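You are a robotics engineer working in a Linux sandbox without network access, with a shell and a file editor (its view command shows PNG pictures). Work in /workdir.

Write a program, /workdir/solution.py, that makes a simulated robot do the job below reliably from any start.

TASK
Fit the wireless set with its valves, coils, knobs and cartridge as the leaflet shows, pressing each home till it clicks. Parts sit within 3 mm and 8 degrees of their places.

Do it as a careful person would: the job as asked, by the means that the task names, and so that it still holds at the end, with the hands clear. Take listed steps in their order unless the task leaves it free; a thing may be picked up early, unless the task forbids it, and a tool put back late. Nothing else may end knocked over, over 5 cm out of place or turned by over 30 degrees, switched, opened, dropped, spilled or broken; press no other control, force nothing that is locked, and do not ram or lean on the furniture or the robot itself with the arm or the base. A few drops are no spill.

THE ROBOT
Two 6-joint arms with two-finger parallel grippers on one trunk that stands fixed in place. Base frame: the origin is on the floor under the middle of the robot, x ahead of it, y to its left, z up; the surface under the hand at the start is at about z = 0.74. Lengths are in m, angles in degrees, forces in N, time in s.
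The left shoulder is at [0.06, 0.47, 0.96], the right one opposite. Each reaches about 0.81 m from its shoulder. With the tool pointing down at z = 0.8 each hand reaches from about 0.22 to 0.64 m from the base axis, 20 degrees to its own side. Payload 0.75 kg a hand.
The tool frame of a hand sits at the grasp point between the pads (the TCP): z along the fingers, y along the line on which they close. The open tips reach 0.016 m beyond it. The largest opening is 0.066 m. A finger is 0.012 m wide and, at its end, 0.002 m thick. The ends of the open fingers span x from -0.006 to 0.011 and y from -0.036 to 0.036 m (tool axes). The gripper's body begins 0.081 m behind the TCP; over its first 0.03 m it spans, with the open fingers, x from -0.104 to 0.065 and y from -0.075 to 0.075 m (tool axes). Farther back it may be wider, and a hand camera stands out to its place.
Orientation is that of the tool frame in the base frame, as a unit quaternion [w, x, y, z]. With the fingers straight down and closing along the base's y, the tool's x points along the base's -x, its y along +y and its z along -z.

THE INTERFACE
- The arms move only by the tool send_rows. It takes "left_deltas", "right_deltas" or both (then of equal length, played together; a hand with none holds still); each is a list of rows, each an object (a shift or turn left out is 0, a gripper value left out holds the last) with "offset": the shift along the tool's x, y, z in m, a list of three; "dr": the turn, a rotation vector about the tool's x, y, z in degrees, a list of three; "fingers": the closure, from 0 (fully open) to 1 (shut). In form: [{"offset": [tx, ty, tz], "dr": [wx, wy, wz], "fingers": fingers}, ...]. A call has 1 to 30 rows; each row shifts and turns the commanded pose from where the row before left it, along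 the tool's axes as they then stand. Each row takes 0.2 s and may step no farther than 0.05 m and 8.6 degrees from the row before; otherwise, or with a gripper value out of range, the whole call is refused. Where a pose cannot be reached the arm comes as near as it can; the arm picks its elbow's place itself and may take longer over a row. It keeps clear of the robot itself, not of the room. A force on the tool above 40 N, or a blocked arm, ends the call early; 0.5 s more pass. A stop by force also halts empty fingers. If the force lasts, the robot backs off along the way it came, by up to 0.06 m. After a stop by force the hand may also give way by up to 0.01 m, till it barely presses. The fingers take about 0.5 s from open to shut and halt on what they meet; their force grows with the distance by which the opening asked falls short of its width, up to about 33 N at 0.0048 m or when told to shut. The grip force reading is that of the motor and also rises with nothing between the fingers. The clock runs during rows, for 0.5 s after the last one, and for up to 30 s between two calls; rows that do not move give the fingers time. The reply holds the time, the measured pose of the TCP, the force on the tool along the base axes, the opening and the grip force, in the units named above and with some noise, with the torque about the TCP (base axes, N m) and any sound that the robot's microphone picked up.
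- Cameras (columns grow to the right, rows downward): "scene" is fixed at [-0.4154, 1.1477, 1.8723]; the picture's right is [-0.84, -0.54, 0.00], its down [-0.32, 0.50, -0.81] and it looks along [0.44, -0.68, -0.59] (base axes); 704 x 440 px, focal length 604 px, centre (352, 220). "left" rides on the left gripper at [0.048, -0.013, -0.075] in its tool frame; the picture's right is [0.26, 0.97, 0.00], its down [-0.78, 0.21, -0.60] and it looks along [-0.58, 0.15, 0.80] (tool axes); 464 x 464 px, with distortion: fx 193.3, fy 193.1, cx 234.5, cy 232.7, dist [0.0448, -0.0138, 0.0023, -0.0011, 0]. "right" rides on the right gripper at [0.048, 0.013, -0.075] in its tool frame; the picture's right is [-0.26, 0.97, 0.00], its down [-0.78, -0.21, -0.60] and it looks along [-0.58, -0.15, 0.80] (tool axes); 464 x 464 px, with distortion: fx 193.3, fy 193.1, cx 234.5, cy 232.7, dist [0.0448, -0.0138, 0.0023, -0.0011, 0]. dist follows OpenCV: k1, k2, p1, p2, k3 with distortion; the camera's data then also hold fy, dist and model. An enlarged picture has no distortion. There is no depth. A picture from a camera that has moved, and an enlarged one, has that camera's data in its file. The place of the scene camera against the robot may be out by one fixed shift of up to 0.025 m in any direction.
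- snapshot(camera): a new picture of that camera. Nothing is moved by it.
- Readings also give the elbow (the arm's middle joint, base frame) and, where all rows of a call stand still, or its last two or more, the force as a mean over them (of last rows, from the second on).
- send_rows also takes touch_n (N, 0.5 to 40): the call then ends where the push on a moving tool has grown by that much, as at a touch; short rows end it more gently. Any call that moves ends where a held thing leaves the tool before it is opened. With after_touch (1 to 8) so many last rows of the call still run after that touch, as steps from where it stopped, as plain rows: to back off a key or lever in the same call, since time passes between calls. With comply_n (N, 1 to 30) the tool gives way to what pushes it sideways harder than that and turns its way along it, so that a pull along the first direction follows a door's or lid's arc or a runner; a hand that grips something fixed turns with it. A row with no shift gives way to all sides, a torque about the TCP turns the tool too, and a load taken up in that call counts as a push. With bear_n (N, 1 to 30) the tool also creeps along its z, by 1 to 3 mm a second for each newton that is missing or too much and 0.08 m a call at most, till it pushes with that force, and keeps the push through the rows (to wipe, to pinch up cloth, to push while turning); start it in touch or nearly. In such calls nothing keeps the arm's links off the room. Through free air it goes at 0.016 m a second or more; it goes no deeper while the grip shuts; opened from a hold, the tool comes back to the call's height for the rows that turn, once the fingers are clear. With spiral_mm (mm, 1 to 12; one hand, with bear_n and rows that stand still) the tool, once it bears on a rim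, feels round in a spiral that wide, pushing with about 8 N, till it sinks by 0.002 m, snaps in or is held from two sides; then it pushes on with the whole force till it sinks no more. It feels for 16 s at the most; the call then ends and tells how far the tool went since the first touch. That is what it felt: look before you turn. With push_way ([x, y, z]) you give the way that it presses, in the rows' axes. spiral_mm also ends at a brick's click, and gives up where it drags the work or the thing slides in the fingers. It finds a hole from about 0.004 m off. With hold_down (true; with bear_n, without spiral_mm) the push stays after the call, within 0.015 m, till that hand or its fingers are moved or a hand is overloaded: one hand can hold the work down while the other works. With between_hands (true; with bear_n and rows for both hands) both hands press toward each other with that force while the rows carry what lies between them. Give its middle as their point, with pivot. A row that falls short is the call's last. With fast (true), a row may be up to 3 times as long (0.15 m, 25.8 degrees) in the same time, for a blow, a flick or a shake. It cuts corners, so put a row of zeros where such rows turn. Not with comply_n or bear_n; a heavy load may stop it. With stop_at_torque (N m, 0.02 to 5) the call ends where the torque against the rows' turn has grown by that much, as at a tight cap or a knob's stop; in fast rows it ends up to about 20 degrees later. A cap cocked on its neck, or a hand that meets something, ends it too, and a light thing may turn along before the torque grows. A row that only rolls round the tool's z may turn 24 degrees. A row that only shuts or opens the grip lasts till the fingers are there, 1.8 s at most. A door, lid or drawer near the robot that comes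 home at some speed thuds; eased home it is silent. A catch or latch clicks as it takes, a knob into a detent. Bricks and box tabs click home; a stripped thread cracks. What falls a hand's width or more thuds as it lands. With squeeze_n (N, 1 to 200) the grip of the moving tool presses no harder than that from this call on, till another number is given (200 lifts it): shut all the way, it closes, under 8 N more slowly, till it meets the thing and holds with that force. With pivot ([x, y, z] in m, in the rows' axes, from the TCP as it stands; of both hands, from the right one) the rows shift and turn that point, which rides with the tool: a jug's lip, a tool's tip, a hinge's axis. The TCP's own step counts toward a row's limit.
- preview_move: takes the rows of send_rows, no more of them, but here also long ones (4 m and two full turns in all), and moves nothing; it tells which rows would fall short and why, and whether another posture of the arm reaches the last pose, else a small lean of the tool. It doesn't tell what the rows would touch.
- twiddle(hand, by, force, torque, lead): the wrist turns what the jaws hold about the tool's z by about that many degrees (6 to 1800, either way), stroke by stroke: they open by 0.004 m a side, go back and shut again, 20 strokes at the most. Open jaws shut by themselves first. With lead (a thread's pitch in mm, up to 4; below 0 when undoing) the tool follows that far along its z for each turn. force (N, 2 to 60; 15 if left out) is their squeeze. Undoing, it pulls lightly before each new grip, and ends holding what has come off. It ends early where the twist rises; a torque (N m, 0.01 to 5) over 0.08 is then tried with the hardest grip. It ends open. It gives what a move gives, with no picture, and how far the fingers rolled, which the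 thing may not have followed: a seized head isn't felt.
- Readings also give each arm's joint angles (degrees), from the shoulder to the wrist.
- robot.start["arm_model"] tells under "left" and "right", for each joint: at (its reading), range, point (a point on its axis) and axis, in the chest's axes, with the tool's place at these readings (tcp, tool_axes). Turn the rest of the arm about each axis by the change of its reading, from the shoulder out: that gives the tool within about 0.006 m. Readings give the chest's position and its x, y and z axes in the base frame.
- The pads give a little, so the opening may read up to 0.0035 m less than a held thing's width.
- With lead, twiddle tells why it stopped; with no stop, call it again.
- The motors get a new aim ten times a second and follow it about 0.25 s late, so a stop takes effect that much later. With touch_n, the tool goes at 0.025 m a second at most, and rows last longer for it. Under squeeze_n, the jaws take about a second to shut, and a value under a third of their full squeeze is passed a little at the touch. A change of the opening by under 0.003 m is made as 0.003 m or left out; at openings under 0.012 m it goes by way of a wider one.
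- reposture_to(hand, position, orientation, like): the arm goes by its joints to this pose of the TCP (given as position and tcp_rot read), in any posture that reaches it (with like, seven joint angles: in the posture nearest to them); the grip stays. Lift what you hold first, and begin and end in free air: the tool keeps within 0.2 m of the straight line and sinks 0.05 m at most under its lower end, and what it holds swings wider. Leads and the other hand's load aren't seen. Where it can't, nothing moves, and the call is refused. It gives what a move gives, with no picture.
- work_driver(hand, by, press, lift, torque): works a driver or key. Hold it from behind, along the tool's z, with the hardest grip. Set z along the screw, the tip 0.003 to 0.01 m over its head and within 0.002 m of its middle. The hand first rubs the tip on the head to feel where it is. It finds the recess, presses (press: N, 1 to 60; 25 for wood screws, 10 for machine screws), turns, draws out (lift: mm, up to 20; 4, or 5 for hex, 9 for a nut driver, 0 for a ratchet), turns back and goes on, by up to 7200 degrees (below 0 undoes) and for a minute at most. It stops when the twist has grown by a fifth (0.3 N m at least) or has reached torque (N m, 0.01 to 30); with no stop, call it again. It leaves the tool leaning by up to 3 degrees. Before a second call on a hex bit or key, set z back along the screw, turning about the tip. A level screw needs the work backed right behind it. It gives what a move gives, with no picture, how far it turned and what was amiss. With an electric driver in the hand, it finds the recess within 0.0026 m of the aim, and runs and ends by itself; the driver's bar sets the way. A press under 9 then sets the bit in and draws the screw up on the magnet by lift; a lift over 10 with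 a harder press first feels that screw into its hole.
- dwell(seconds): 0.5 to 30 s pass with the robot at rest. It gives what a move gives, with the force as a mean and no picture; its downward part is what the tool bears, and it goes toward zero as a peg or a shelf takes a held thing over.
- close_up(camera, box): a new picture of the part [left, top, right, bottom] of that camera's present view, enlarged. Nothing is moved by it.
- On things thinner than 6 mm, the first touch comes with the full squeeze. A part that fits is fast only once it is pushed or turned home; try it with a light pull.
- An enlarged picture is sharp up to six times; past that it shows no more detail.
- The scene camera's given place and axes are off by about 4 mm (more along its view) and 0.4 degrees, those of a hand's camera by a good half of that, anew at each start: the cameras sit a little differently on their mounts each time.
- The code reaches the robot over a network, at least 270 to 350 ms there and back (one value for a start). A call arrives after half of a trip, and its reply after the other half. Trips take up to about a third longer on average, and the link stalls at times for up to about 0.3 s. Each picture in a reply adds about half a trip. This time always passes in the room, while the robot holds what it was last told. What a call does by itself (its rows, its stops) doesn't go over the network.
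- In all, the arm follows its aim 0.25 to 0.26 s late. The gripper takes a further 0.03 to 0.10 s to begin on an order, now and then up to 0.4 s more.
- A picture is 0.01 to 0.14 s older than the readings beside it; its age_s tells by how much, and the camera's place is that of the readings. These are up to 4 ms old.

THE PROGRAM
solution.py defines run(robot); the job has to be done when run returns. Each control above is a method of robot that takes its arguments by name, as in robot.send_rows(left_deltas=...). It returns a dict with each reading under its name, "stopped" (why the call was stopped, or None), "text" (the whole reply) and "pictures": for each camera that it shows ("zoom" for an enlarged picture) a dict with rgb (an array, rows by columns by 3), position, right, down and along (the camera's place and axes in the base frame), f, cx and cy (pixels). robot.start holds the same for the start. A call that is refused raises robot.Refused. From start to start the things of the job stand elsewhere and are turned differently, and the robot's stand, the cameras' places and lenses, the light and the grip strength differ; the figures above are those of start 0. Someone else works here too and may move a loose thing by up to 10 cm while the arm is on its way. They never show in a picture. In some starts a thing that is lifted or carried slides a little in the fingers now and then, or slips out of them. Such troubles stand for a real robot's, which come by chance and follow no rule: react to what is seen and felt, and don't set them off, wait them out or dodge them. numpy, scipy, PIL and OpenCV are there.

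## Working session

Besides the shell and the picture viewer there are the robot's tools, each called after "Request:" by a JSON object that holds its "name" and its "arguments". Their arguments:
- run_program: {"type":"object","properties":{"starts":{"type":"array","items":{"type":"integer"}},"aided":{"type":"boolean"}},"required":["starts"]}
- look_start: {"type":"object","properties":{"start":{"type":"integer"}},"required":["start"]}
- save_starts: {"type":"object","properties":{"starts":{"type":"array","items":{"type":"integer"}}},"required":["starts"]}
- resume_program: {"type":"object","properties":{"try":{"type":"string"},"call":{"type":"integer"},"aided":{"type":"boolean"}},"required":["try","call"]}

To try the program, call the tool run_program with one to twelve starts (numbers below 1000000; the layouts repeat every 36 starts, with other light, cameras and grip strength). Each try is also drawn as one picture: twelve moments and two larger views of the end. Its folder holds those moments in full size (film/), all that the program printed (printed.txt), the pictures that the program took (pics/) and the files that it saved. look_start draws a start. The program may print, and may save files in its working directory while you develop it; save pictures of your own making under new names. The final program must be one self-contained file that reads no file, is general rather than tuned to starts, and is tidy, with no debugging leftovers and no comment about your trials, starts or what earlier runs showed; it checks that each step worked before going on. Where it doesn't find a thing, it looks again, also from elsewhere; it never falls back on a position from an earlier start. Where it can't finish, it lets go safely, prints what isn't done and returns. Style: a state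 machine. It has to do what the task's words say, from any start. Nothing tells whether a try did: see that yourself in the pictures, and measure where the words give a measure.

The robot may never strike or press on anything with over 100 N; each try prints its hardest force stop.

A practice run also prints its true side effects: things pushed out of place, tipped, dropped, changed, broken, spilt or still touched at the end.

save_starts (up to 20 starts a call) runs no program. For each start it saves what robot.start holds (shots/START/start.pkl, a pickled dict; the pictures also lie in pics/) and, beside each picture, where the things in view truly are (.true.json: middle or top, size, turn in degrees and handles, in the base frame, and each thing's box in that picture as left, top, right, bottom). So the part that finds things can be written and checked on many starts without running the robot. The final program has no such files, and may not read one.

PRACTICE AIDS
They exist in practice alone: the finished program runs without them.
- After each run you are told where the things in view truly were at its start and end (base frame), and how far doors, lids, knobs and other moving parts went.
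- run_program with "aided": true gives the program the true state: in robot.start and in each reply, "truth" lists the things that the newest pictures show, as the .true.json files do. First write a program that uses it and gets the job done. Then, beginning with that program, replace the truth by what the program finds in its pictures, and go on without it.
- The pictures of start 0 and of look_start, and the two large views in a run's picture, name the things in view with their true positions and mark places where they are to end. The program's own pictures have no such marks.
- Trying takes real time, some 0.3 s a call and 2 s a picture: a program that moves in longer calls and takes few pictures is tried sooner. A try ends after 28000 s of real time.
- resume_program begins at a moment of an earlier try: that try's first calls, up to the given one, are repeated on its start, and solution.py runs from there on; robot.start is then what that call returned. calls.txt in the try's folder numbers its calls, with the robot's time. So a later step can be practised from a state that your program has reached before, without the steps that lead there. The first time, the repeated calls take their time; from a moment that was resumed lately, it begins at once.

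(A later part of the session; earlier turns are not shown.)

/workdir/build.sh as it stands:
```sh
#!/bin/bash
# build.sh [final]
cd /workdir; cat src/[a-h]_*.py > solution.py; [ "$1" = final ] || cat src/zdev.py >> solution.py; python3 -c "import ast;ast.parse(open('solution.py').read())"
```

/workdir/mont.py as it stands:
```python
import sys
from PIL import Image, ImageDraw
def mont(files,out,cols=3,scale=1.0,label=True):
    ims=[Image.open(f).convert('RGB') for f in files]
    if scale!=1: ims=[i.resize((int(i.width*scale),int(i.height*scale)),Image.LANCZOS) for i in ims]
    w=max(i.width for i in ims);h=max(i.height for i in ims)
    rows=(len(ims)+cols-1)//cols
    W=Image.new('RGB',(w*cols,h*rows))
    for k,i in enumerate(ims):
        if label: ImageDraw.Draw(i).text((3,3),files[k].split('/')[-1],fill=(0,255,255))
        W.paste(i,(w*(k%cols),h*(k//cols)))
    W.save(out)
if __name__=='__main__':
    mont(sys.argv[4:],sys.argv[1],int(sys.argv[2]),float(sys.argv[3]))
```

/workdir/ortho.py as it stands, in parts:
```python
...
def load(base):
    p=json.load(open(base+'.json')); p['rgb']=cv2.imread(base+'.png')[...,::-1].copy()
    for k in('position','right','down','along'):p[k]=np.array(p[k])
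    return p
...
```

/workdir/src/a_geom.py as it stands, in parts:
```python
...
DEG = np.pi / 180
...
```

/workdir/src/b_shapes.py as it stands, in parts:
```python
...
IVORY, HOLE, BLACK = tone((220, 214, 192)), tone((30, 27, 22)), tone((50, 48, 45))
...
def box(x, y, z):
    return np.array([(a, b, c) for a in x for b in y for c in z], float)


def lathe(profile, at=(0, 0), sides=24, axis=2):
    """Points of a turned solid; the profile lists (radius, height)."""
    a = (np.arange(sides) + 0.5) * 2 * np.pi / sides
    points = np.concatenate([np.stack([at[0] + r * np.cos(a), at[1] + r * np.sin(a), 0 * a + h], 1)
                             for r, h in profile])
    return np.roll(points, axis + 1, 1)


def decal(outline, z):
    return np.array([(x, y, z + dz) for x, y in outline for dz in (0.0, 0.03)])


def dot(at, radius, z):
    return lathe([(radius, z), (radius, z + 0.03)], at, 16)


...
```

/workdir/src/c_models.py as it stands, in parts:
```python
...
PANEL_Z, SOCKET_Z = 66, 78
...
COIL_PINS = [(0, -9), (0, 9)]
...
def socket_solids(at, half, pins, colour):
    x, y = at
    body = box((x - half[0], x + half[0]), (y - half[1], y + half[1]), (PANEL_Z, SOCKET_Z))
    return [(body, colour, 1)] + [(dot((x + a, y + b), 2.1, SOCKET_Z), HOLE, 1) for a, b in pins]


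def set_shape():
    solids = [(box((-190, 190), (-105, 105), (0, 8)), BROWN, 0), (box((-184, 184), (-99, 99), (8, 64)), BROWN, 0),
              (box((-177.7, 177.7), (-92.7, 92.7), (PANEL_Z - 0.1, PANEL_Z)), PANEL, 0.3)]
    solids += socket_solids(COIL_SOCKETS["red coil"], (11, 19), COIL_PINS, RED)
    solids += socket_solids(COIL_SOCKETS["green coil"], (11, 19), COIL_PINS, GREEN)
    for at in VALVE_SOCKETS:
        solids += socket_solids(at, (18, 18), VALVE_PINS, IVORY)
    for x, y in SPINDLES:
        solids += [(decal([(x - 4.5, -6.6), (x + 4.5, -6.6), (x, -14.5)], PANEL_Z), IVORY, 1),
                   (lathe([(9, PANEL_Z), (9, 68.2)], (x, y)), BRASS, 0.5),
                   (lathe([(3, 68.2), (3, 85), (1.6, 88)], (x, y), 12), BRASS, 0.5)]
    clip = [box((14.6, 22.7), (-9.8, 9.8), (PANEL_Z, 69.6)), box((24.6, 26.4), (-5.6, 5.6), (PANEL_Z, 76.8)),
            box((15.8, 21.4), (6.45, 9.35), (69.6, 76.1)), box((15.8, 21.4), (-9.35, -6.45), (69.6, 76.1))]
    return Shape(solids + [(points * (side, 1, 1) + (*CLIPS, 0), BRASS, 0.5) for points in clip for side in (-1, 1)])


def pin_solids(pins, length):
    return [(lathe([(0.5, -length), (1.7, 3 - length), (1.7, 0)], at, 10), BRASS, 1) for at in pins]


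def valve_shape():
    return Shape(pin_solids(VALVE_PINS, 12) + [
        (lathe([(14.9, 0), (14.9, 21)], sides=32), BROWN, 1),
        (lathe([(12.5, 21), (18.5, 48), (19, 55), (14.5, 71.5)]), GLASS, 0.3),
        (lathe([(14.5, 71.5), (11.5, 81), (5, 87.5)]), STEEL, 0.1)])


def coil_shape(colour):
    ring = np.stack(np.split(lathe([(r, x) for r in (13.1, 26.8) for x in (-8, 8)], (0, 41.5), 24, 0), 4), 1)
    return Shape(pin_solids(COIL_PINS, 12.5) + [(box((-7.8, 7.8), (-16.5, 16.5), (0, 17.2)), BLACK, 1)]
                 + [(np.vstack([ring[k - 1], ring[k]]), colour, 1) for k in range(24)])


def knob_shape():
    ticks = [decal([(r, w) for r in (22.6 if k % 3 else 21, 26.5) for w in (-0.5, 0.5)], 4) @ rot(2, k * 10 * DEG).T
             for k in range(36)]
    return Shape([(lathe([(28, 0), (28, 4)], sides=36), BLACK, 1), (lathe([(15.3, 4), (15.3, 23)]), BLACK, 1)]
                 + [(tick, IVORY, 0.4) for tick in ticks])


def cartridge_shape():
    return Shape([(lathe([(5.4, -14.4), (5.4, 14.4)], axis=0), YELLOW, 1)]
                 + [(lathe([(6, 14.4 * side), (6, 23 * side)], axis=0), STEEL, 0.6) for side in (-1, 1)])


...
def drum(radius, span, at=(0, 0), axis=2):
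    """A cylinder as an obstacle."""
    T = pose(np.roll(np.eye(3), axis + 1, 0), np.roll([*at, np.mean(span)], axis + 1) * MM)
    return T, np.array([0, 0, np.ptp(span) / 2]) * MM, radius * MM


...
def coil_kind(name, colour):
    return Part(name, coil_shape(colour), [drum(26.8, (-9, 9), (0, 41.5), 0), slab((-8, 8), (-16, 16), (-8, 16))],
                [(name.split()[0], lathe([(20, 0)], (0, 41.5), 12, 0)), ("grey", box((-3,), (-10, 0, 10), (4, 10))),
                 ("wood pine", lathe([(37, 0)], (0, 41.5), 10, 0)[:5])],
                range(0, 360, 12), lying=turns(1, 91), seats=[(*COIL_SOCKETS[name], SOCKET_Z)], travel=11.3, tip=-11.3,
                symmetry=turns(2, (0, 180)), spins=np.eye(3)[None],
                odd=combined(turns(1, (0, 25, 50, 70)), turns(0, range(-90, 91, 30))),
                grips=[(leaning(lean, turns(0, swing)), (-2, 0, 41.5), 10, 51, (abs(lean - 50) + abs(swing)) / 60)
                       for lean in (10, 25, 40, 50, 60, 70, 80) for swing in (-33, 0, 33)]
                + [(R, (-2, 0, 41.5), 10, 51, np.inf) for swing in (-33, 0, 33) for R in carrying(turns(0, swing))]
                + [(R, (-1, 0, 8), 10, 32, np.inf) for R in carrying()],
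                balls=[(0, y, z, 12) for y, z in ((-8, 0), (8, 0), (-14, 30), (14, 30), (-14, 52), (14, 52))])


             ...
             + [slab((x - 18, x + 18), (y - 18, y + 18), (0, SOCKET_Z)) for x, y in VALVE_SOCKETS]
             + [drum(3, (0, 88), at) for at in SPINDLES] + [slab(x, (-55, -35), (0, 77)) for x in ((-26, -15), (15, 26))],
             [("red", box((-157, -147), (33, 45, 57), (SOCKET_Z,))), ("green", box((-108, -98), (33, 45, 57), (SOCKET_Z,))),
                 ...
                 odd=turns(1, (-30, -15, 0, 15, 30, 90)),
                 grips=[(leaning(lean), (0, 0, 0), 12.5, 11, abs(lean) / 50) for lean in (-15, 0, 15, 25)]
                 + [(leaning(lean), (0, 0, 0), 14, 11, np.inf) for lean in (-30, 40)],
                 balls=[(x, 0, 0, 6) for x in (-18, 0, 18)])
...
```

```bash
cd /workdir && python3 - <<'E'
import re
p='src/c_models.py';s=open(p).read()
def rep(a,b):
    global s
    assert a in s,a
    s=s.replace(a,b)
rep("dot((x + a, y + b), 2.1, SOCKET_Z)","dot((x + a, y + b), 2.3, SOCKET_Z)")
rep("(PANEL_Z, SOCKET_Z))\n    return [(body","(PANEL_Z, SOCKET_Z))\n    return [(body")
rep("decal([(x - 4.5, -6.6), (x + 4.5, -6.6), (x, -14.5)], PANEL_Z)","decal([(x - 4.2, -6.9), (x + 4.2, -6.9), (x, -14.3)], PANEL_Z)")
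rep("lathe([(9, PANEL_Z), (9, 68.2)], (x, y))","lathe([(8.85, PANEL_Z), (8.85, 68.5)], (x, y))")
rep("lathe([(3, 68.2), (3, 85), (1.6, 88)], (x, y), 12)","lathe([(2.95, 68.5), (2.95, 81), (1.6, 84)], (x, y), 12)")
rep("lathe([(0.5, -length), (1.7, 3 - length), (1.7, 0)], at, 10)","lathe([(0.5, -length), (1.8, 3 - length), (1.8, 0)], at, 10)")
rep("lathe([(14.9, 0), (14.9, 21)], sides=32)","lathe([(15, 0), (15, 21.5)], sides=32)")
rep("lathe([(12.5, 21), (18.5, 48), (19, 55), (14.5, 71.5)])","lathe([(12.5, 21.5), (18.8, 48), (19.3, 55), (14.7, 71.5)])")
rep("for r in (13.1, 26.8) for x in (-8, 8)], (0, 41.5), 24, 0)","for r in (12.8, 27) for x in (-7.85, 7.85)], (0, 41.3), 24, 0)")
rep("pin_solids(COIL_PINS, 12.5) + [(box((-7.8, 7.8), (-16.5, 16.5), (0, 17.2)), BLACK, 1)]","pin_solids(COIL_PINS, 12) + [(box((-8.1, 8.1), (-16.3, 16.3), (0, 16.7)), BLACK, 1)]")
rep("(22.6 if k % 3 else 21, 26.5) for w in (-0.5, 0.5)], 4)","(22.5 if k % 3 else 21.4, 26.6) for w in (-0.45, 0.45)], 4.25)")
rep("lathe([(28, 0), (28, 4)], sides=36), BLACK, 1), (lathe([(15.3, 4), (15.3, 23)])","lathe([(28, 0), (28, 4.25)], sides=36), BLACK, 1), (lathe([(15.3, 4.25), (15.3, 23)])")
rep("lathe([(5.4, -14.4), (5.4, 14.4)], axis=0)","lathe([(5.37, -14.45), (5.37, 14.45)], axis=0)")
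rep("lathe([(6, 14.4 * side), (6, 23 * side)], axis=0)","lathe([(5.87, 14.45 * side), (5.87, 22.8 * side)], axis=0)")
rep("drum(3, (0, 88), at)","drum(3, (0, 84), at)")
s=s.replace("(-33, 0, 33)","(-36, 0, 36)")
rep("12.5, 11, abs(lean) / 50) for lean in (-15, 0, 15, 25)]","12.5, 11, abs(lean + 15) / 40) for lean in (-25, -15, 0, 15, 25)]")
rep("for lean in (-30, 40)]","for lean in (-35, 40)]")
open(p,'w').write(s)
E
./build.sh; grep -v "^  measure\|calib\|^   set\|^   h \|STATE" runs/025_start0/trace.txt | sed -n 1,60p
```

```text
   arrived [ 1.3  0.1 -2.4]
   arrived [-3.2 -1.4  4.7]
   arrived [1.2 0.9 3.3]
   arrived [0.5 2.4 3.7]
   arrived [-1.6 -1.9 -6.6]
   arrived [ 0.5 -0.5  0.1]
   arrived [ 1.3 -0.8  1.5]
   arrived [-0.4 -1.   2.4]
bounds [ 192.5  830.  -750.   552.5] 
   knob [252.5 245.  751.7] 0.64 
   knob [383.  221.1 749.9] 0.89 
   red coil [334.3 383.7 752.3] 0.77 
   leaflet [774.5   5.6 876. ] 0.73 
   coil block [507.5 269.1 745.6] 0.96 
   green coil [587.7 130.  751.9] 0.79 
   cartridge [ 351.3 -266.9  741.9] 0.74 
   valve [ 413.5 -458.2  757.3] 0.73 
   valve block [ 606.1 -379.8  750.2] 1.00 
   valve [ 474.4 -538.6  755.5] 0.64 
   valve [ 688.3 -480.7  755.7] 0.76 
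   cartridge rest [ 392.1 -347.2  740.2] 0.72
MOVE cartridge right 1.4 [ 351.3 -266.9  741.9] 
   arrived [-0.7 -0.7  1.3]
   grip right 2.1 opening 19 tilt 0 True
at grip [ 1.2 -1.1 -2.3  0.1  0.1 -0.1] [-0.3  0.3 12.8]
width 10.5 11.0
held 69 [ 1.4 -0.3 -2.2  0.   1.1 -0. ] merit 0.55
   seat cost 0.3
   arrived [-0.4 -1.9 -3.9]
held 70 [ 1.2  0.2 -0.3  0.1  2.7  0.1] merit 0.49
   off 72 [-2.   2.6 51.9 -0.5  2.4 -0.2] sup 0.55 force [ -6.5 -10.5  -0.5]
   off 74 [-1.1  0.1 21.9  0.3  0.3  0. ] sup 0.67 force [0.2 1.8 2.3]
   off 76 [-1.1 -2.4 14.2  0.3  0.4  0.1] sup 0.68 force [0.1 1.5 2.6]
   off 78 [-0.2  0.1  8.2 -0.2 -0.1  0.3] sup 0.72 force [-0.6 -0.7  8.4]
   ENTRY cartridge 0 [0.1 0.2 2.2] bias [0. 0. 0.]
   off 80 [-0.2  0.1  8.1 -0.3 -0.2  0.4] sup 0.73 force [-0.6 -0.7  8.4]
   press 8 [0.1 0.2 8.1] [-1.9 -2.3 12.6] []
   press 11 [-0.   0.1  7.2] [ 1.6  2.2 16.5] []
   press 14 [0.  0.1 7. ] [ 2.2  3.3 17.9] []
   press 17 [0.1 0.4 4.7] [ 2.4  4.  19.2] []
   press 20 [0.  0.2 0.3] [ 0.8  0.7 19.4] []
   press 23 [-0.  -0.4 -2.3] [-0.1  0.3 25. ] []
   press 26 [-0.  -0.4 -2.3] [ 0.6  1.4 30.4] []
held 83 [ -1.4  -0.4  -6.9  -0.  -11.6   0.6] merit 0.59
   off 82 [  1.1  -0.2   5.1  -0.7 -12.   -0.2] sup 0.23 force [-5.  -5.7  0.5]
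   CHECK cartridge 85 [  1.   -0.6   4.8  -0.4 -12.2  -1.1] merit 0.62 clicked False
   arrived [0.2 0.7 4.4]
   CHECK cartridge 87 [  1.   -0.8   4.9  -0.2 -12.4  -1.3] merit 0.65 clicked False
   push 6 [-0.1  0.5  3.3] [-2.6 -2.7  7. ] []
   push 10 [0.  0.4 3.2] [ 2.4  3.8 13.2] []
   push 14 [0.1 0.3 3. ] [-1.9 -1.9 15.5] []
   push 18 [0.3 0.3 2.9] [ 2.   3.2 19.6] []
   push 22 [0.4 0.4 3. ] [-3.  -3.3 21.8] []
   push 26 [0.4 0.3 3. ] [ 0.4  1.  26.4] []
   push 30 [0.4 0.3 3. ] [ 2.   3.1 30.2] []
   CHECK cartridge 89 [  1.   -0.3   5.3  -0.5 -12.2  -0.3] merit 0.72 clicked False
   arrived [0.3 1.3 5.1]
   CHECK cartridge 91 [  0.9  -0.6   2.5  -0.4 -12.8   0. ] merit 0.57 clicked False
   push 6 [1.  1.3 2.8] [ 1.   1.8 10.8] []
   push 10 [1.  1.3 2.7] [-0.1  0.8 13. ] []
```

Request:
{"name": "run_program", "arguments": {"starts": [0]}}

```text
start 0: the program ran to its end; ended at 4219 s after 3314 calls; force stops 0; side effects: none; picture: runs/027_start0/film.png
truly, at the start (base frame, m): wireless set middle [0.414, -0.041, 0.782], turned -94.0 degrees; radio valve middle [0.676, -0.481, 0.758], turned -41.0 degrees; radio valve middle [0.403, -0.458, 0.758], turned -50.0 degrees; radio valve middle [0.462, -0.536, 0.758], turned -84.0 degrees; red coil middle [0.325, 0.384, 0.749], turned 5.0 degrees; green coil middle [0.579, 0.129, 0.749], turned -155.0 degrees; tuning knob middle [0.373, 0.22, 0.751], turned 179.0 degrees; tuning knob middle [0.242, 0.245, 0.751], turned -23.0 degrees; yellow cartridge middle [0.34, -0.265, 0.746], turned -13.0 degrees; coil block middle [0.495, 0.264, 0.752], turned -90.0 degrees; cartridge rest middle [0.38, -0.346, 0.746], turned -90.0 degrees
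truly, at the end (base frame, m): wireless set middle [0.414, -0.041, 0.782], turned -94.0 degrees; radio valve middle [0.553, -0.236, 0.757], turned 58.0 degrees; radio valve middle [0.25, 0.1, 0.757], turned 32.0 degrees; radio valve middle [0.43, -0.297, 0.757], turned 90.0 degrees; red coil middle [0.471, 0.107, 0.847], turned 86.0 degrees; green coil middle [0.467, 0.058, 0.847], turned 87.0 degrees; tuning knob middle [0.361, -0.142, 0.821], turned 116.0 degrees; tuning knob middle [0.377, 0.067, 0.821], turned -49.0 degrees; cartridge rest middle [0.38, -0.346, 0.746], turned -90.0 degrees
Giving up: the set is not where it was.
Not done: a valve is not pressed home.
Not done: a valve is not pressed home.
Not done: a valve is not pressed home.
```

```bash
cd /workdir && grep -v "^  measure\|calib\|^   set\|^   h \|STATE\|^   off" runs/027_start0/trace.txt | sed -n 22,170p
```

```text
MOVE cartridge right 1.6 [ 352.3 -266.   742.9] 
   arrived [-2.4 -1.5  0.5]
   grip right 1.2 opening 29 tilt 18 True
at grip [ 0.7  0.2 -2.1 -0.1 -0.   0.2] [-7.5 -2.5  9.1]
width 10.5 11.0
held 74 [-0.8 -3.7 -1.5 -0.2  2.2  0.8] merit 0.53
   seat cost 0.3
   arrived [-1.  -1.5 -2.1]
held 75 [ 0.4 -0.  -0.7 -0.1  0.7  0. ] merit 0.57
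   ENTRY cartridge 0 [0.3 0.5 1.2] bias [0. 0. 0.]
   press 8 [0.2 0.4 6.1] [-0.8 -0.7 10.4] []
   press 11 [0.3 0.3 5.8] [-0.7 -0.2 13.5] []
  reply ['heard: snap']
   press 14 [ 0.2 -0.3  1.8] [ 3.4  4.5 14.1] ['heard: snap']
   CHECK cartridge 89 [-0.5  0.1  2.5  1.4 -1.9 -0.1] merit 0.71 clicked True
MOVE knob left 0.0 [252.4 245.4 751.2] 
   arrived [ 0.8 -0.2  3. ]
   grip left 0.0 opening 48 tilt 9 True
at grip [0.1 0.5 0.1 0.7 0.1 0.4] [-3.7  3.3  2.7]
width 29.3 30.5
held 96 [-0.3  1.1  0.2  0.   0.2 -0. ] merit 0.64
   seat cost 0.0
   arrived [ 0.9  0.9 -5.6]
held 97 [ 0.  -0.  -0.1 -0.   0.2  0. ] merit 0.87
   ENTRY knob 0 [-0.2  0.3 -2.1] bias [0. 0. 0.]
   ENTRY knob 1 [-3.3 -1.2  0.9] bias [-1.5 -0.1 -2.1]
   ENTRY knob 2 [ 0.2 -0.4 -2. ] bias [-0.4 -0.  -0.6]
   ENTRY knob 3 [-0.6  0.1 -1.2] bias [-0.9 -0.1 -1.3]
   ENTRY knob 4 [-0.3 -0.  -3.6] bias [-0.8 -0.1 -1.3]
   ENTRY knob 5 [-0.4 -0.1 -2.2] bias [-0.8 -0.1 -1.3]
   ENTRY knob 6 [-0.2  0.2 -4.9] bias [-1.1 -0.2 -1.7]
   press 8 [-0.2 -0.1  2.8] [ 2.5 -3.   3.8] []
   press 11 [ 0.2 -0.1  0.8] [ 3.4 -3.9 12. ] []
  reply ['heard: snap']
   press 14 [ 0.3 -0.2 -0.7] [ 5.8 -6.8 16.6] ['heard: snap']
   CHECK knob 149 [ 0.2 -0.7 -6.3 -0.9 -1.4 -8.8] merit 0.27 clicked True
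MOVE knob left 0.5 [383.5 221.8 749.5] 
   arrived [-0.5 -1.7  4. ]
   grip left 0.5 opening 48 tilt 40 True
at grip [-0.6 -0.4 -1.4  0.1  0.1  0.3] [-3.3  4.1  5.3]
width 29.6 30.5
held 160 [-1.5  0.2  0.9  0.3  0.1  0.1] merit 0.79
   seat cost 0.0
   arrived [ 4.1  3.7 -7.3]
held 161 [ 0.1 -0.  -0.  -0.1  0.   0. ] merit 0.83
   ENTRY knob 0 [ 0.3  0.6 -0.7] bias [0. 0. 0.]
   ENTRY knob 1 [ 0.5 -0.1 -1.5] bias [ 0.8 -1.1 -0.7]
   ENTRY knob 2 [ 0.7 -0.2 -4. ] bias [ 1.2 -1.8 -1.1]
   press 8 [ 0.8 -0.   4.4] [ 2.8 -6.1  4.5] []
   press 11 [ 0.9 -0.   1. ] [ 3.8 -7.2  8.3] []
   press 14 [ 1.3 -0.1  0.3] [ 2.5 -4.8 14.2] []
  reply ['heard: snap']
   press 17 [ 1.2 -0.2 -0.5] [ 4.1 -6.9 16.8] ['heard: snap']
   CHECK knob 187 [ 0.7 -0.1 -1.2  0.4 -0.3  0.8] merit 0.76 clicked True
MOVE green coil left 3.9 [588.9 130.5 750.3] 
   arrived [-1.1 -1.5  7.3]
   grip left 3.8 opening 66 tilt 22 True
at grip [ 4.   1.2 -7.6 -0.1  0.3 -0.2] [-4.5  5.  12.6]
width 50.3 51.0
held 197 [ 0.9  1.   0.1  0.5 -0.1 -0.1] merit 0.79
   seat cost 0.0
   arrived [ 2.5 -2.1 10.3]
held 198 [ 0.   0.   0.  -0.   0.2 -0.1] merit 0.72
   ENTRY green coil 0 [-0.3  2.  -6.2] bias [0. 0. 0.]
   press 8 [-0.4  1.8  1.7] [ 1.1 -0.1  9.3] []
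   press 11 [-0.2  1.9  1.5] [ 2.5  0.3 13.2] []
   press 14 [0.1 1.8 1.5] [ 2.6  1.  17. ] []
  reply ['heard: snap']
   press 17 [ 0.3  1.9 -0.6] [ 1.1  0.2 18.9] ['heard: snap']
   CHECK green coil 212 [-0.3 -0.2  1.2 -0.3  1.   2. ] merit 0.83 clicked True
MOVE red coil left 0.0 [333.6 384.5 750.1] 
   arrived [-1.  -1.7  2.2]
   grip left 0.0 opening 66 tilt 41 True
at grip [-0.8  0.2 -0.3 -0.2 -0.1 -0.5] [-4.8  0.7  3.5]
width 50.3 51.0
  reply ['stopped in row 5 (left hand): the held thing left the tool; the commanded pose is now the measured one']
TROUBLE the left arm was stopped: stopped in row 5 (left hand): the held thing left the tool; the commanded pose is now the measured one
   arrived [ 7.9 -2.3  4. ]
MOVE red coil left 0.0 [336.  384.8 750.2] 
   arrived [ 1.5 -0.5  1. ]
   grip left 0.0 opening 66 tilt 41 True
at grip [ 1.1 -0.3  0.1 -0.3 -0.  -0.1] [-5.1  1.3  2.7]
width 50.7 51.0
held 227 [-0.2 -0.2  0.3 -0.1 -0.   0.3] merit 0.77
   seat cost 0.0
   arrived [-3.6  3.7 -6.9]
held 228 [-0.1  0.   0.1 -0.3 -0.5 -0.2] merit 0.77
   ENTRY red coil 0 [-0.4  1.9 -6.9] bias [0. 0. 0.]
   press 8 [-0.6  1.5  1.3] [ 3.5 -2.1  7.8] []
   press 11 [-0.5  1.4  1.3] [-0.2  0.6 13.7] []
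  reply ['heard: snap']
   press 14 [-0.2  1.   0.1] [ 1.4 -0.8 15.7] ['heard: snap']
   CHECK red coil 242 [-1.2 -0.1  1.2 -0.3  0.5  0.7] merit 0.81 clicked True
MOVE valve right 0.1 [ 415.3 -457.7  756.3] 
   arrived [-2.6  0.6  2.8]
   grip right 0.1 opening 56 tilt 37 True
at grip [ 0.3  0.4 -0.1  0.1 -0.7 -0.2] [-3.4  2.   4. ]
width 34.3 38.0
held 253 [ 0.   1.3 -2.4 -2.   0.2 -1.2] merit 0.70
   seat cost 0.0
   arrived [-3.5 -1.9 -8.8]
held 254 [-3.3 -1.   3.7 32.3 -7.7 31.6] merit 0.61
   ENTRY valve 0 [0.3 0.5 2.8] bias [0. 0. 0.]
   ENTRY valve 1 [-1.1 -1.7  2.5] bias [-2.1 -1.8  2.8]
   ENTRY valve 2 [-1.5 -2.8  2.6] bias [-2.  -1.7  2.6]
   ENTRY valve 3 [-0.1 -1.8  2.4] bias [-1.9 -1.7  2.6]
   ENTRY valve 4 [-0.7 -2.1  2.4] bias [-1.9 -1.7  2.5]
   ENTRY valve 5 [-1.4 -2.2  2.5] bias [-1.9 -1.7  2.5]
   ENTRY valve 6 [-0.3 -1.   2.2] bias [-1.9 -1.7  2.5]
   ENTRY valve 7 [-1.5 -2.2  2.3] bias [-1.7 -1.6  2.3]
   ENTRY valve 8 [-0.5 -1.8  2.3] bias [-1.7 -1.6  2.3]
   ENTRY valve 9 [-2.6 -3.   2.2] bias [-1.7 -1.6  2.3]
   arrived [ 1.   2.4 -1. ]
held 321 [ 0.4  0.2 -0.4 30.5 -0.4 33.7] merit 0.73
   lay 12 [1.8 0.7 0.9] [2.  0.3 1.6]
   lay 10 [-0.4 -0.3  0.1] [2.  0.7 1.3]
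   lay 8 [-0.2 -0.1 -1.1] [-5.8 -2.3  2.9]
   lay 6 [-0.  -0.2 -0.1] [-5.1 -2.3  2.3]
   lay 4 [-0.4 -0.2 -0.2] [-5.6 -1.9  3.4]
   lay 2 [0.  0.1 0.1] [-5.5 -2.3  2.5]
   lay 0 [1.1 0.3 0.7] [2.6 0.9 1.3]
   lay -2 [0.9 0.3 2.1] [ 1.6 -0.5  5.4]
   lay -4 [0.5 0.4 2.5] [ 2.2 -0.3  7.3]
MOVE valve right 0.0 [ 332.5 -284.2  757.3] 
   arrived [2.5 1.7 0.5]
   grip right 0.0 opening 56 tilt 34 True
at grip [ 0.5 -0.2 -0.2  1.4 -0.4  0.7] [-6.2 -1.2  3.4]
width 35.9 38.0
held 330 [-0.6 -0.1  0.  -2.2  1.4 -0.6] merit 0.73
   seat cost 0.0
   arrived [-1.5  2.1 -1.1]
held 331 [-0.1 -0.1 -0.   2.6  0.2  2.2] merit 0.64
   ENTRY valve 0 [-1.9 -0.1  0.4] bias [0. 0. 0.]
   ENTRY valve 1 [0.5 1.1 1.5] bias [-0.5  0.   0.4]
   ENTRY valve 2 [-1.9  0.1  0.3] bias [-1.3  0.1  1. ]
   ENTRY valve 3 [ 1.4  0.5 -0.7] bias [-0.8  0.1  0.6]
   ENTRY valve 4 [0.2 0.2 1.4] bias [ 0.  0. -0.]
   ENTRY valve 5 [-1.9  0.3  0.4] bias [-1.  -0.   0.7]
   ENTRY valve 6 [-1.5  0.3  0.5] bias [-0.8  0.   0.6]
   ENTRY valve 7 [-1.6  0.2  0.4] bias [-0.8  0.   0.5]
   ENTRY valve 8 [0.8 0.8 1.5] bias [-0.7  0.   0.5]
   ENTRY valve 9 [-1.7 -0.3  0.3] bias [-1.5  0.   1. ]
   arrived [-1.9 -4.  -0.1]
held 400 [ 0.  -1.8 -1.   4.4 -3.5  0.2] merit 0.77
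   lay 12 [-1.2  0.4 -0. ] [-10.3  -3.7   2.3]
   lay 10 [0.5 0.2 0.8] [-10.5  -2.8   2. ]
   lay 8 [1.  0.2 1.1] [2.1 1.7 1.6]
   lay 6 [-0.3 -0.9 -0.6] [2.4 0.8 1. ]
   lay 4 [-1.5 -0.6 -0.8] [-10.5  -3.9   2. ]
```

```bash
cd /workdir && ls runs/027_start0/o2[45]* runs/027_start0/o3[3-4]*; grep -n "" runs/027_start0/trace.txt | sed -n '/held 330/,/ENTRY valve 3/p' | head -70; python3 mont.py v/m.png 4 1 runs/027_start0/o25[34]_held.jpg runs/027_start0/o26[24]_seat.jpg runs/027_start0/o33[01]_held.jpg runs/027_start0/o339_seat.jpg runs/027_start0/o345_seat.jpg
```

```text
runs/027_start0/o240_seat.jpg
runs/027_start0/o242_check.jpg
runs/027_start0/o244_cartridgerest.jpg
runs/027_start0/o245_cartridgerest.jpg
runs/027_start0/o246_knob.jpg
runs/027_start0/o247_knob.jpg
runs/027_start0/o248_knob.jpg
runs/027_start0/o249_valve.jpg
runs/027_start0/o250_valve.jpg
runs/027_start0/o251_valve.jpg
runs/027_start0/o252_valve.jpg
runs/027_start0/o253_held.jpg
runs/027_start0/o254_held.jpg
runs/027_start0/o255_seat.jpg
runs/027_start0/o256_seat.jpg
runs/027_start0/o257_seat.jpg
runs/027_start0/o258_seat.jpg
runs/027_start0/o259_seat.jpg
runs/027_start0/o330_held.jpg
runs/027_start0/o331_held.jpg
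runs/027_start0/o332_seat.jpg
runs/027_start0/o333_seat.jpg
runs/027_start0/o334_seat.jpg
runs/027_start0/o335_seat.jpg
runs/027_start0/o336_seat.jpg
runs/027_start0/o337_seat.jpg
runs/027_start0/o338_seat.jpg
runs/027_start0/o339_seat.jpg
runs/027_start0/o340_seat.jpg
runs/027_start0/o341_seat.jpg
runs/027_start0/o342_seat.jpg
runs/027_start0/o343_seat.jpg
runs/027_start0/o344_seat.jpg
runs/027_start0/o345_seat.jpg
runs/027_start0/o346_seat.jpg
runs/027_start0/o347_seat.jpg
runs/027_start0/o348_seat.jpg
runs/027_start0/o349_seat.jpg
606:held 330 [-0.6 -0.1  0.  -2.2  1.4 -0.6] merit 0.73
607:STATE carry t=870
608:   seat cost 0.0
609:   arrived [-1.5  2.1 -1.1]
610:held 331 [-0.1 -0.1 -0.   2.6  0.2  2.2] merit 0.64
611:STATE enter t=876
612:   set 332 [-0.1  3.1  4.6  0.2 -0.  -0.2] 0.89 449
613:   off 333 [-2.3 -5.5 49.4 -1.2  0.1 -2.7] sup 0.64 force [-5.6 -9.6 -0.3]
614:   set 334 [-0.8  3.8  4.8  0.3 -0.  -0.2] 0.87 415
615:   off 335 [ 1.2 -1.8 27.4 -0.1 -0.1  1.2] sup 0.73 force [0.7 0.7 2.2]
616:   h 12 [-1.4 -3.5 -3.7] [-4.1 -7.5  1.2]
617:   h 8 [ 0.2  1.5 -0.6] [-5.4 -7.7  0.7]
618:   set 336 [-0.7  3.2  4.6  0.   0.1 -0.3] 0.86 392
619:   off 337 [-3.6 -2.  19.1 -0.2 -0.8  1.9] sup 0.72 force [-5.4 -7.7  0.7]
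620:   h 5 [0.9 0.5 1. ] [ 3.7  7.  -2. ]
621:   h 2 [-1.1 -0.5 -1.1] [2.8 5.6 0.3]
622:   h -1 [-1.1  0.5  1.7] [-1.4  2.7  4.3]
623:   set 338 [-1.2  3.8  4.9  0.1  0.1 -0.3] 0.85 356
624:   off 339 [ 0.1 -1.6 11.7 -1.2 -0.4  3.1] sup 0.68 force [1.3 1.7 5.9]
625:   ENTRY valve 0 [-1.9 -0.1  0.4] bias [0. 0. 0.]
626:   set 340 [-0.6  3.3  4.3  0.1 -0.1 -0.3] 0.84 400
627:   off 341 [ 1.3 -2.4 24.3 -0.9 -0.9  2.7] sup 0.72 force [ 0.1  0.3 -4.7]
628:   set 342 [-0.5  3.5  4.5  0.3 -0.  -0.3] 0.87 422
629:   off 343 [-0.3  1.9 30.4 -0.1  0.2 -0.3] sup 0.68 force [-4.  -7.4  0.6]
630:   h 12 [0.4 0.2 0.7] [0.9 1.8 1.7]
631:   h 8 [ 0.4 -0.5 -0.1] [0.6 0.3 1.5]
632:   set 344 [-1.4  3.5  5.1 -0.   0.2 -0.4] 0.82 368
633:   off 345 [ 1.9  2.  19.2  0.3  0.6 -1.6] sup 0.73 force [0.6 0.3 1.5]
634:   h 5 [-0.1  0.2 -0.1] [-5.  -9.6  0.8]
635:   h 2 [0.3 0.6 1.2] [1.1 1.6 3. ]
636:   h -1 [1.2 0.8 2.1] [0.6 0.8 3.6]
637:   set 346 [-1.1  3.5  5.1  0.   0.1 -0.4] 0.85 353
638:   off 347 [-1.1  0.2 12.8  0.8  0.3 -0.2] sup 0.70 force [ 0.5 -0.1  6.9]
639:   ENTRY valve 1 [0.5 1.1 1.5] bias [-0.5  0.   0.4]
640:   set 348 [-0.3  3.1  4.6 -0.3 -0.2 -0.3] 0.82 387
641:   off 349 [ 0.8 -1.2 22.2  0.5 -0.4 -0.7] sup 0.74 force [-0.3  0.  -4.7]
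642:   h 12 [-1.1  1.   0.6] [-1.3 -1.7 -3. ]
643:   h 8 [-0.1 -0.5  0.1] [ 4.9  7.2 -1.4]
644:   set 350 [-0.6  3.5  4.7  0.1 -0.  -0.3] 0.81 365
645:   off 351 [ 1.3  1.3 19.8  0.4  0.1 -1.5] sup 0.75 force [ 4.9  7.2 -1.4]
646:   h 5 [1.8 1.1 4.3] [1.1 0.8 1.5]
647:   h 2 [1.  1.  1.7] [1.1 1.2 2.5]
648:   h -1 [0.7 0.3 0.9] [0.8 1.5 2.6]
649:   set 352 [-1.   3.8  5.1  0.1  0.1 -0.3] 0.84 351
650:   off 353 [ 0.1 -1.9 11.6  0.1  0.5 -0.3] sup 0.68 force [0.8 0.6 6.6]
651:   ENTRY valve 2 [-1.9  0.1  0.3] bias [-1.3  0.1  1. ]
652:   set 354 [-0.6  3.3  4.2  0.  -0.1 -0.3] 0.84 390
653:   off 355 [ 1.8 -3.2 22.5  0.4  0.1 -1.2] sup 0.74 force [-0.6 -1.1 -3.8]
654:   h 12 [2.2 0.2 0.7] [-1.7 -0.4  0.2]
655:   h 8 [-0.1 -0.8 -0.5] [1.3 3.  0.7]
656:   set 356 [-1.   3.4  5.   0.   0.1 -0.4] 0.81 355
657:   off 357 [ 2.   1.6 18.5  0.8  1.7 -1.9] sup 0.72 force [1.3 3.  0.7]
658:   h 5 [0.6 0.4 3.2] [-5.2 -9.1  1.3]
659:   h 2 [0.2 1.1 0.3] [1.2 0.6 2.3]
660:   h -1 [0.8 0.3 1.1] [0.9 0.8 3.7]
661:   set 358 [-0.8  2.5  5.8 -0.4  0.1  0.1] 0.62 316
662:   off 359 [-0.1  1.2 10.6  0.5  2.8 -3.8] sup 0.57 force [1.1 0.6 5.7]
663:   ENTRY valve 3 [ 1.4  0.5 -0.7] bias [-0.8  0.1  0.6]
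```

View /workdir/v/m.png

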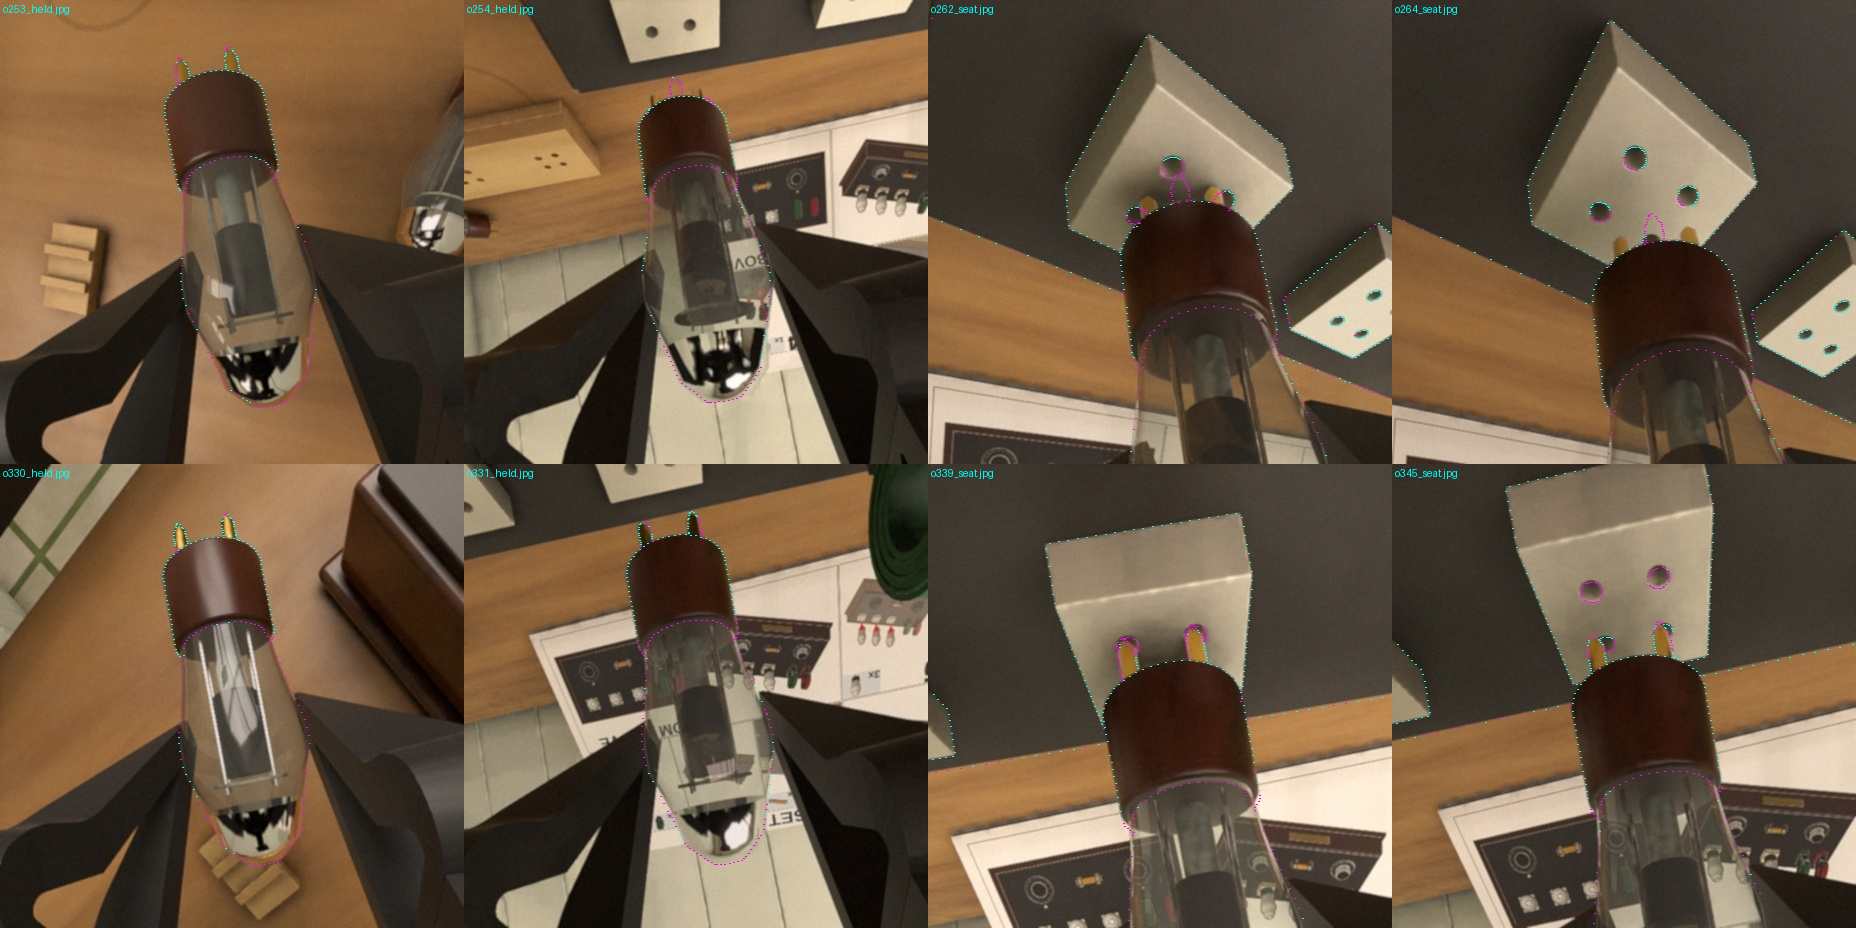

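```bash
cd /workdir && cat > t2.py <<'E'
from devlib import *
np.set_printoptions(precision=2,suppress=True,linewidth=200,formatter={'float':'{:6.2f}'.format})
M=pickle.load(open('runs/027_start0/moves.pkl','rb'))
k=[i for i,m in enumerate(M) if m['t']>874][0]
for a,b in zip(M[k:k+48],M[k+1:]):
    print('%6.1f %-8s'%(b['t'],b['names'][1][:8]),'daim',(b['aim']-a['aim'])/DEG,'dq',(b['read']-a['read'])/DEG,'trail',(b['aim']-b['read'])/DEG)
print(M[k+5]['read']/DEG)
E
python3 t2.py
```

```text
 880.6 glide    daim [ -0.88   0.66   4.78  -4.82  -5.06   3.81] dq [ -0.76   0.34   4.44  -4.59  -5.28   3.50] trail [ -0.14  -0.12   0.00  -1.09  -0.18   0.84]
 883.3 steer    daim [  0.85   1.11  -1.58   0.44   0.89  -0.11] dq [  0.40   1.07  -0.55   0.08   0.78   0.10] trail [  0.31  -0.08  -1.04  -0.73  -0.07   0.63]
 884.5 steer    daim [ -0.58   0.54  -0.93   0.24  -0.29  -0.76] dq [ -0.09   0.80  -1.29   0.30  -0.10  -0.50] trail [ -0.18  -0.34  -0.68  -0.80  -0.26   0.37]
 887.2 steer    daim [ -0.23  -0.90   1.16  -0.22  -0.30   0.19] dq [ -0.28   0.03   0.23   0.01  -0.29   0.00] trail [ -0.13  -1.26   0.25  -1.03  -0.27   0.56]
 888.4 steer    daim [ -0.04   0.49   0.96  -1.11  -0.67   1.69] dq [  0.03  -0.03   1.25  -1.21  -0.73   1.60] trail [ -0.20  -0.74  -0.04  -0.93  -0.22   0.65]
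 889.6 steer    daim [ -0.19   0.56   0.23  -0.65  -0.49   0.85] dq [ -0.01  -0.03   0.30  -0.70  -0.28   0.80] trail [ -0.38  -0.14  -0.11  -0.88  -0.43   0.70]
 891.5 press    daim [  0.40   0.26   0.43   0.56   0.22  -0.22] dq [ -0.02   0.01   0.11  -0.40  -0.10   0.30] trail [  0.04   0.10   0.20   0.08  -0.11   0.17]
 894.8 press    daim [ -0.02  -1.02  -0.62  -0.90  -0.03   0.27] dq [  0.04   0.01  -0.08   0.20   0.12  -0.30] trail [ -0.02  -0.93  -0.33  -1.02  -0.26   0.75]
 896.2 steer    daim [ -0.23  -1.79  -1.31   2.36   1.16  -3.78] dq [  0.01  -1.21  -0.58   2.11   1.02  -3.40] trail [ -0.26  -1.51  -1.06  -0.77  -0.11   0.36]
 899.5 glide    daim [  0.88   2.09  -1.78  -0.78   2.49   2.77] dq [  0.34   0.63  -1.71  -0.90   2.37   2.60] trail [  0.28  -0.05  -1.13  -0.66   0.01   0.54]
 902.2 steer    daim [ -0.78   0.13   2.03  -1.62  -1.56   2.09] dq [ -0.32   0.04   1.44  -1.72  -1.45   2.30] trail [ -0.17   0.05  -0.54  -0.56  -0.11   0.33]
 903.4 steer    daim [  0.66   0.44   0.14  -0.33   0.30   1.00] dq [  0.16   0.45   0.13  -0.29   0.13   0.80] trail [  0.33   0.04  -0.53  -0.61   0.06   0.53]
 906.1 steer    daim [  0.19   0.64  -1.56   0.69   0.54  -0.97] dq [  0.22   0.63  -0.77   0.40   0.52  -0.40] trail [  0.30   0.05  -1.32  -0.32   0.08  -0.05]
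 907.3 steer    daim [  0.10   0.10   1.31  -1.00  -0.50   1.68] dq [  0.12   0.06   0.46  -0.81  -0.31   1.20] trail [  0.28   0.09  -0.47  -0.51  -0.11   0.44]
 908.6 steer    daim [  0.11   0.25   0.41  -0.47  -0.17   0.83] dq [  0.08   0.24   0.12  -0.50  -0.10   0.60] trail [  0.31   0.11  -0.17  -0.48  -0.18   0.67]
 910.4 press    daim [ -0.25   0.44   0.05   0.61   0.04  -0.44] dq [  0.03   0.02  -0.00  -0.10  -0.01  -0.20] trail [  0.03   0.53  -0.12   0.22  -0.12   0.43]
 913.7 press    daim [  0.03  -1.01  -0.72  -0.62   0.09  -0.19] dq [  0.01   0.01  -0.01   0.10   0.19  -0.10] trail [  0.06  -0.50  -0.83  -0.50  -0.22   0.34]
 915.1 steer    daim [ -0.29  -1.87  -1.08   2.07   0.98  -3.55] dq [ -0.01  -0.78  -0.80   2.10   0.94  -3.50] trail [ -0.22  -1.59  -1.11  -0.52  -0.17   0.29]
 917.8 steer    daim [ -0.36   0.32  -0.35  -0.02  -0.29  -0.21] dq [ -0.21  -0.03  -0.41   0.10  -0.04  -0.30] trail [ -0.37  -1.24  -1.04  -0.63  -0.42   0.38]
 919.1 steer    daim [ -0.02   0.15   1.86  -1.44  -0.86   2.31] dq [ -0.06  -0.05   1.18  -1.17  -0.83   1.90] trail [ -0.33  -1.04  -0.37  -0.91  -0.44   0.79]
 921.7 steer    daim [  0.60   0.86   0.26  -0.73   0.04   1.59] dq [  0.09  -0.04   0.04  -0.72  -0.06   1.50] trail [  0.18  -0.14  -0.15  -0.92  -0.34   0.88]
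 923.0 steer    daim [  0.26   0.42   0.77  -0.83  -0.25   1.51] dq [  0.20   0.38   0.50  -0.70  -0.19   1.40] trail [  0.24  -0.11   0.11  -1.05  -0.39   0.99]
 924.2 steer    daim [  0.16   0.20   0.62  -0.59  -0.18   1.05] dq [  0.14   0.21   0.46  -0.61  -0.14   0.90] trail [  0.26  -0.12   0.28  -1.03  -0.44   1.14]
 926.1 press    daim [ -0.24   0.47   0.18   0.61  -0.00  -0.37] dq [  0.02   0.01   0.33  -0.90  -0.27   0.30] trail [  0.01   0.34   0.13   0.49  -0.17   0.47]
 929.4 press    daim [  0.02  -1.02  -0.39  -1.43  -0.14   0.32] dq [ -0.04  -0.02  -0.01   0.10  -0.11  -0.10] trail [  0.06  -0.67  -0.25  -1.04  -0.20   0.89]
 930.8 steer    daim [  0.23  -1.62  -1.64   2.44   1.43  -3.75] dq [  0.15  -0.92  -0.78   2.30   1.43  -3.40] trail [  0.14  -1.36  -1.10  -0.90  -0.21   0.54]
 933.5 steer    daim [ -1.13   0.94  -0.16  -0.73  -1.25   0.40] dq [ -0.96  -0.01  -0.19  -0.59  -1.49   0.20] trail [ -0.03  -0.41  -1.07  -1.04   0.04   0.74]
 934.7 steer    daim [  0.90   0.28   1.92  -1.50  -0.08   3.02] dq [  0.41  -0.06   1.51  -1.69  -0.21   3.20] trail [  0.46  -0.07  -0.67  -0.85   0.16   0.56]
 937.4 steer    daim [  0.13   0.42  -1.34   0.72   0.44  -1.04] dq [  0.13   0.15  -0.66   0.48   0.38  -0.70] trail [  0.45   0.20  -1.35  -0.62   0.23   0.22]
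 938.6 steer    daim [  0.17   0.37   1.53  -1.40  -0.55   2.34] dq [  0.16   0.39   0.68  -1.11  -0.50   2.00] trail [  0.46   0.17  -0.49  -0.90   0.18   0.56]
 939.9 steer    daim [  0.07   0.13   0.45  -0.43  -0.14   0.73] dq [  0.06   0.14   0.27  -0.48  -0.07   0.50] trail [  0.47   0.16  -0.31  -0.85   0.10   0.79]
 941.8 press    daim [ -0.23   0.47   0.17   0.58   0.01  -0.49] dq [ -0.06   0.16   0.02  -0.69   0.02   0.30] trail [  0.30   0.46  -0.17   0.42   0.09   0.01]
 945.0 press    daim [ -0.06  -0.87  -0.69  -1.21   0.17   0.35] dq [ -0.08   0.06  -0.05   0.09   0.34  -0.30] trail [  0.32  -0.47  -0.81  -0.88  -0.08   0.66]
 946.5 steer    daim [ -0.45  -2.04  -0.79   2.05   0.62  -3.59] dq [  0.03  -0.80  -0.60   1.83   0.80  -3.10] trail [ -0.16  -1.70  -0.99  -0.66  -0.25   0.17]
 949.9 glide    daim [  0.03  -0.86   1.39  -1.26  -1.91  -4.12] dq [ -0.05  -0.86   0.56  -0.95  -2.10  -4.30] trail [ -0.07  -1.70  -0.16  -0.97  -0.07   0.36]
 952.5 steer    daim [ -0.72   1.14   1.14  -2.03  -1.36   2.58] dq [ -0.76  -0.11   1.01  -1.76  -1.44   2.00] trail [ -0.04  -0.45  -0.03  -1.23   0.01   0.93]
 953.8 steer    daim [  0.71   0.53   0.26  -0.50   0.35   1.26] dq [  0.38   0.09   0.39  -0.61   0.20   1.40] trail [  0.29  -0.02  -0.16  -1.12   0.16   0.79]
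 956.4 steer    daim [  0.05   0.57   0.28  -0.71  -0.21   1.11] dq [  0.08   0.69   0.13  -0.59  -0.02   0.90] trail [  0.26  -0.14  -0.01  -1.24  -0.03   1.00]
 957.6 steer    daim [  0.09   0.18   0.19  -0.29  -0.04   0.50] dq [  0.03   0.11   0.15  -0.32   0.00   0.50] trail [  0.32  -0.07   0.03  -1.22  -0.07   1.00]
 958.9 steer    daim [  0.20   0.36   0.18  -0.40   0.01   0.76] dq [  0.15   0.18   0.15  -0.62  -0.01   0.80] trail [  0.37   0.11   0.05  -1.01  -0.05   0.96]
 960.7 press    daim [ -0.27   0.28   0.33   0.40  -0.11  -0.19] dq [  0.12  -0.07   0.43  -0.89  -0.10   0.30] trail [ -0.02   0.46  -0.05   0.28  -0.06   0.48]
 964.0 press    daim [  0.12  -1.10  -0.29  -1.40   0.07   0.33] dq [ -0.00  -0.01   0.03   0.01  -0.08   0.10] trail [  0.10  -0.64  -0.37  -1.12   0.09   0.70]
 965.5 steer    daim [ -0.28  -1.94  -1.09   2.50   0.64  -3.97] dq [ -0.01  -0.95  -0.64   2.29   0.66  -3.80] trail [ -0.16  -1.62  -0.82  -0.91   0.07   0.53]
 968.7 glide    daim [  0.75   2.01  -2.89   2.83   2.92  -1.65] dq [  0.25   0.33  -2.67   2.71   2.84  -1.90] trail [  0.34   0.05  -1.04  -0.79   0.15   0.78]
 971.3 steer    daim [ -0.76   0.33   1.75  -1.75  -1.35   2.22] dq [ -0.29   0.30   0.94  -1.59  -1.18   2.10] trail [ -0.13   0.08  -0.22  -0.95  -0.02   0.90]
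 972.6 steer    daim [  0.61   0.42   0.21  -0.34   0.31   1.00] dq [  0.20   0.34   0.43  -0.53   0.06   1.30] trail [  0.28   0.16  -0.44  -0.76   0.22   0.60]
 975.2 steer    daim [  0.05   0.57  -1.42   0.67   0.32  -1.03] dq [  0.02   0.65  -0.52   0.40   0.27  -0.60] trail [  0.30   0.08  -1.35  -0.49   0.28   0.18]
 976.5 steer    daim [  0.15   0.27  -0.24   0.02   0.12   0.09] dq [  0.11   0.29  -0.38   0.11   0.21   0.00] trail [  0.34   0.05  -1.21  -0.58   0.18   0.26]
[ 60.14  40.39  77.27 -63.40  49.48  95.30]
```

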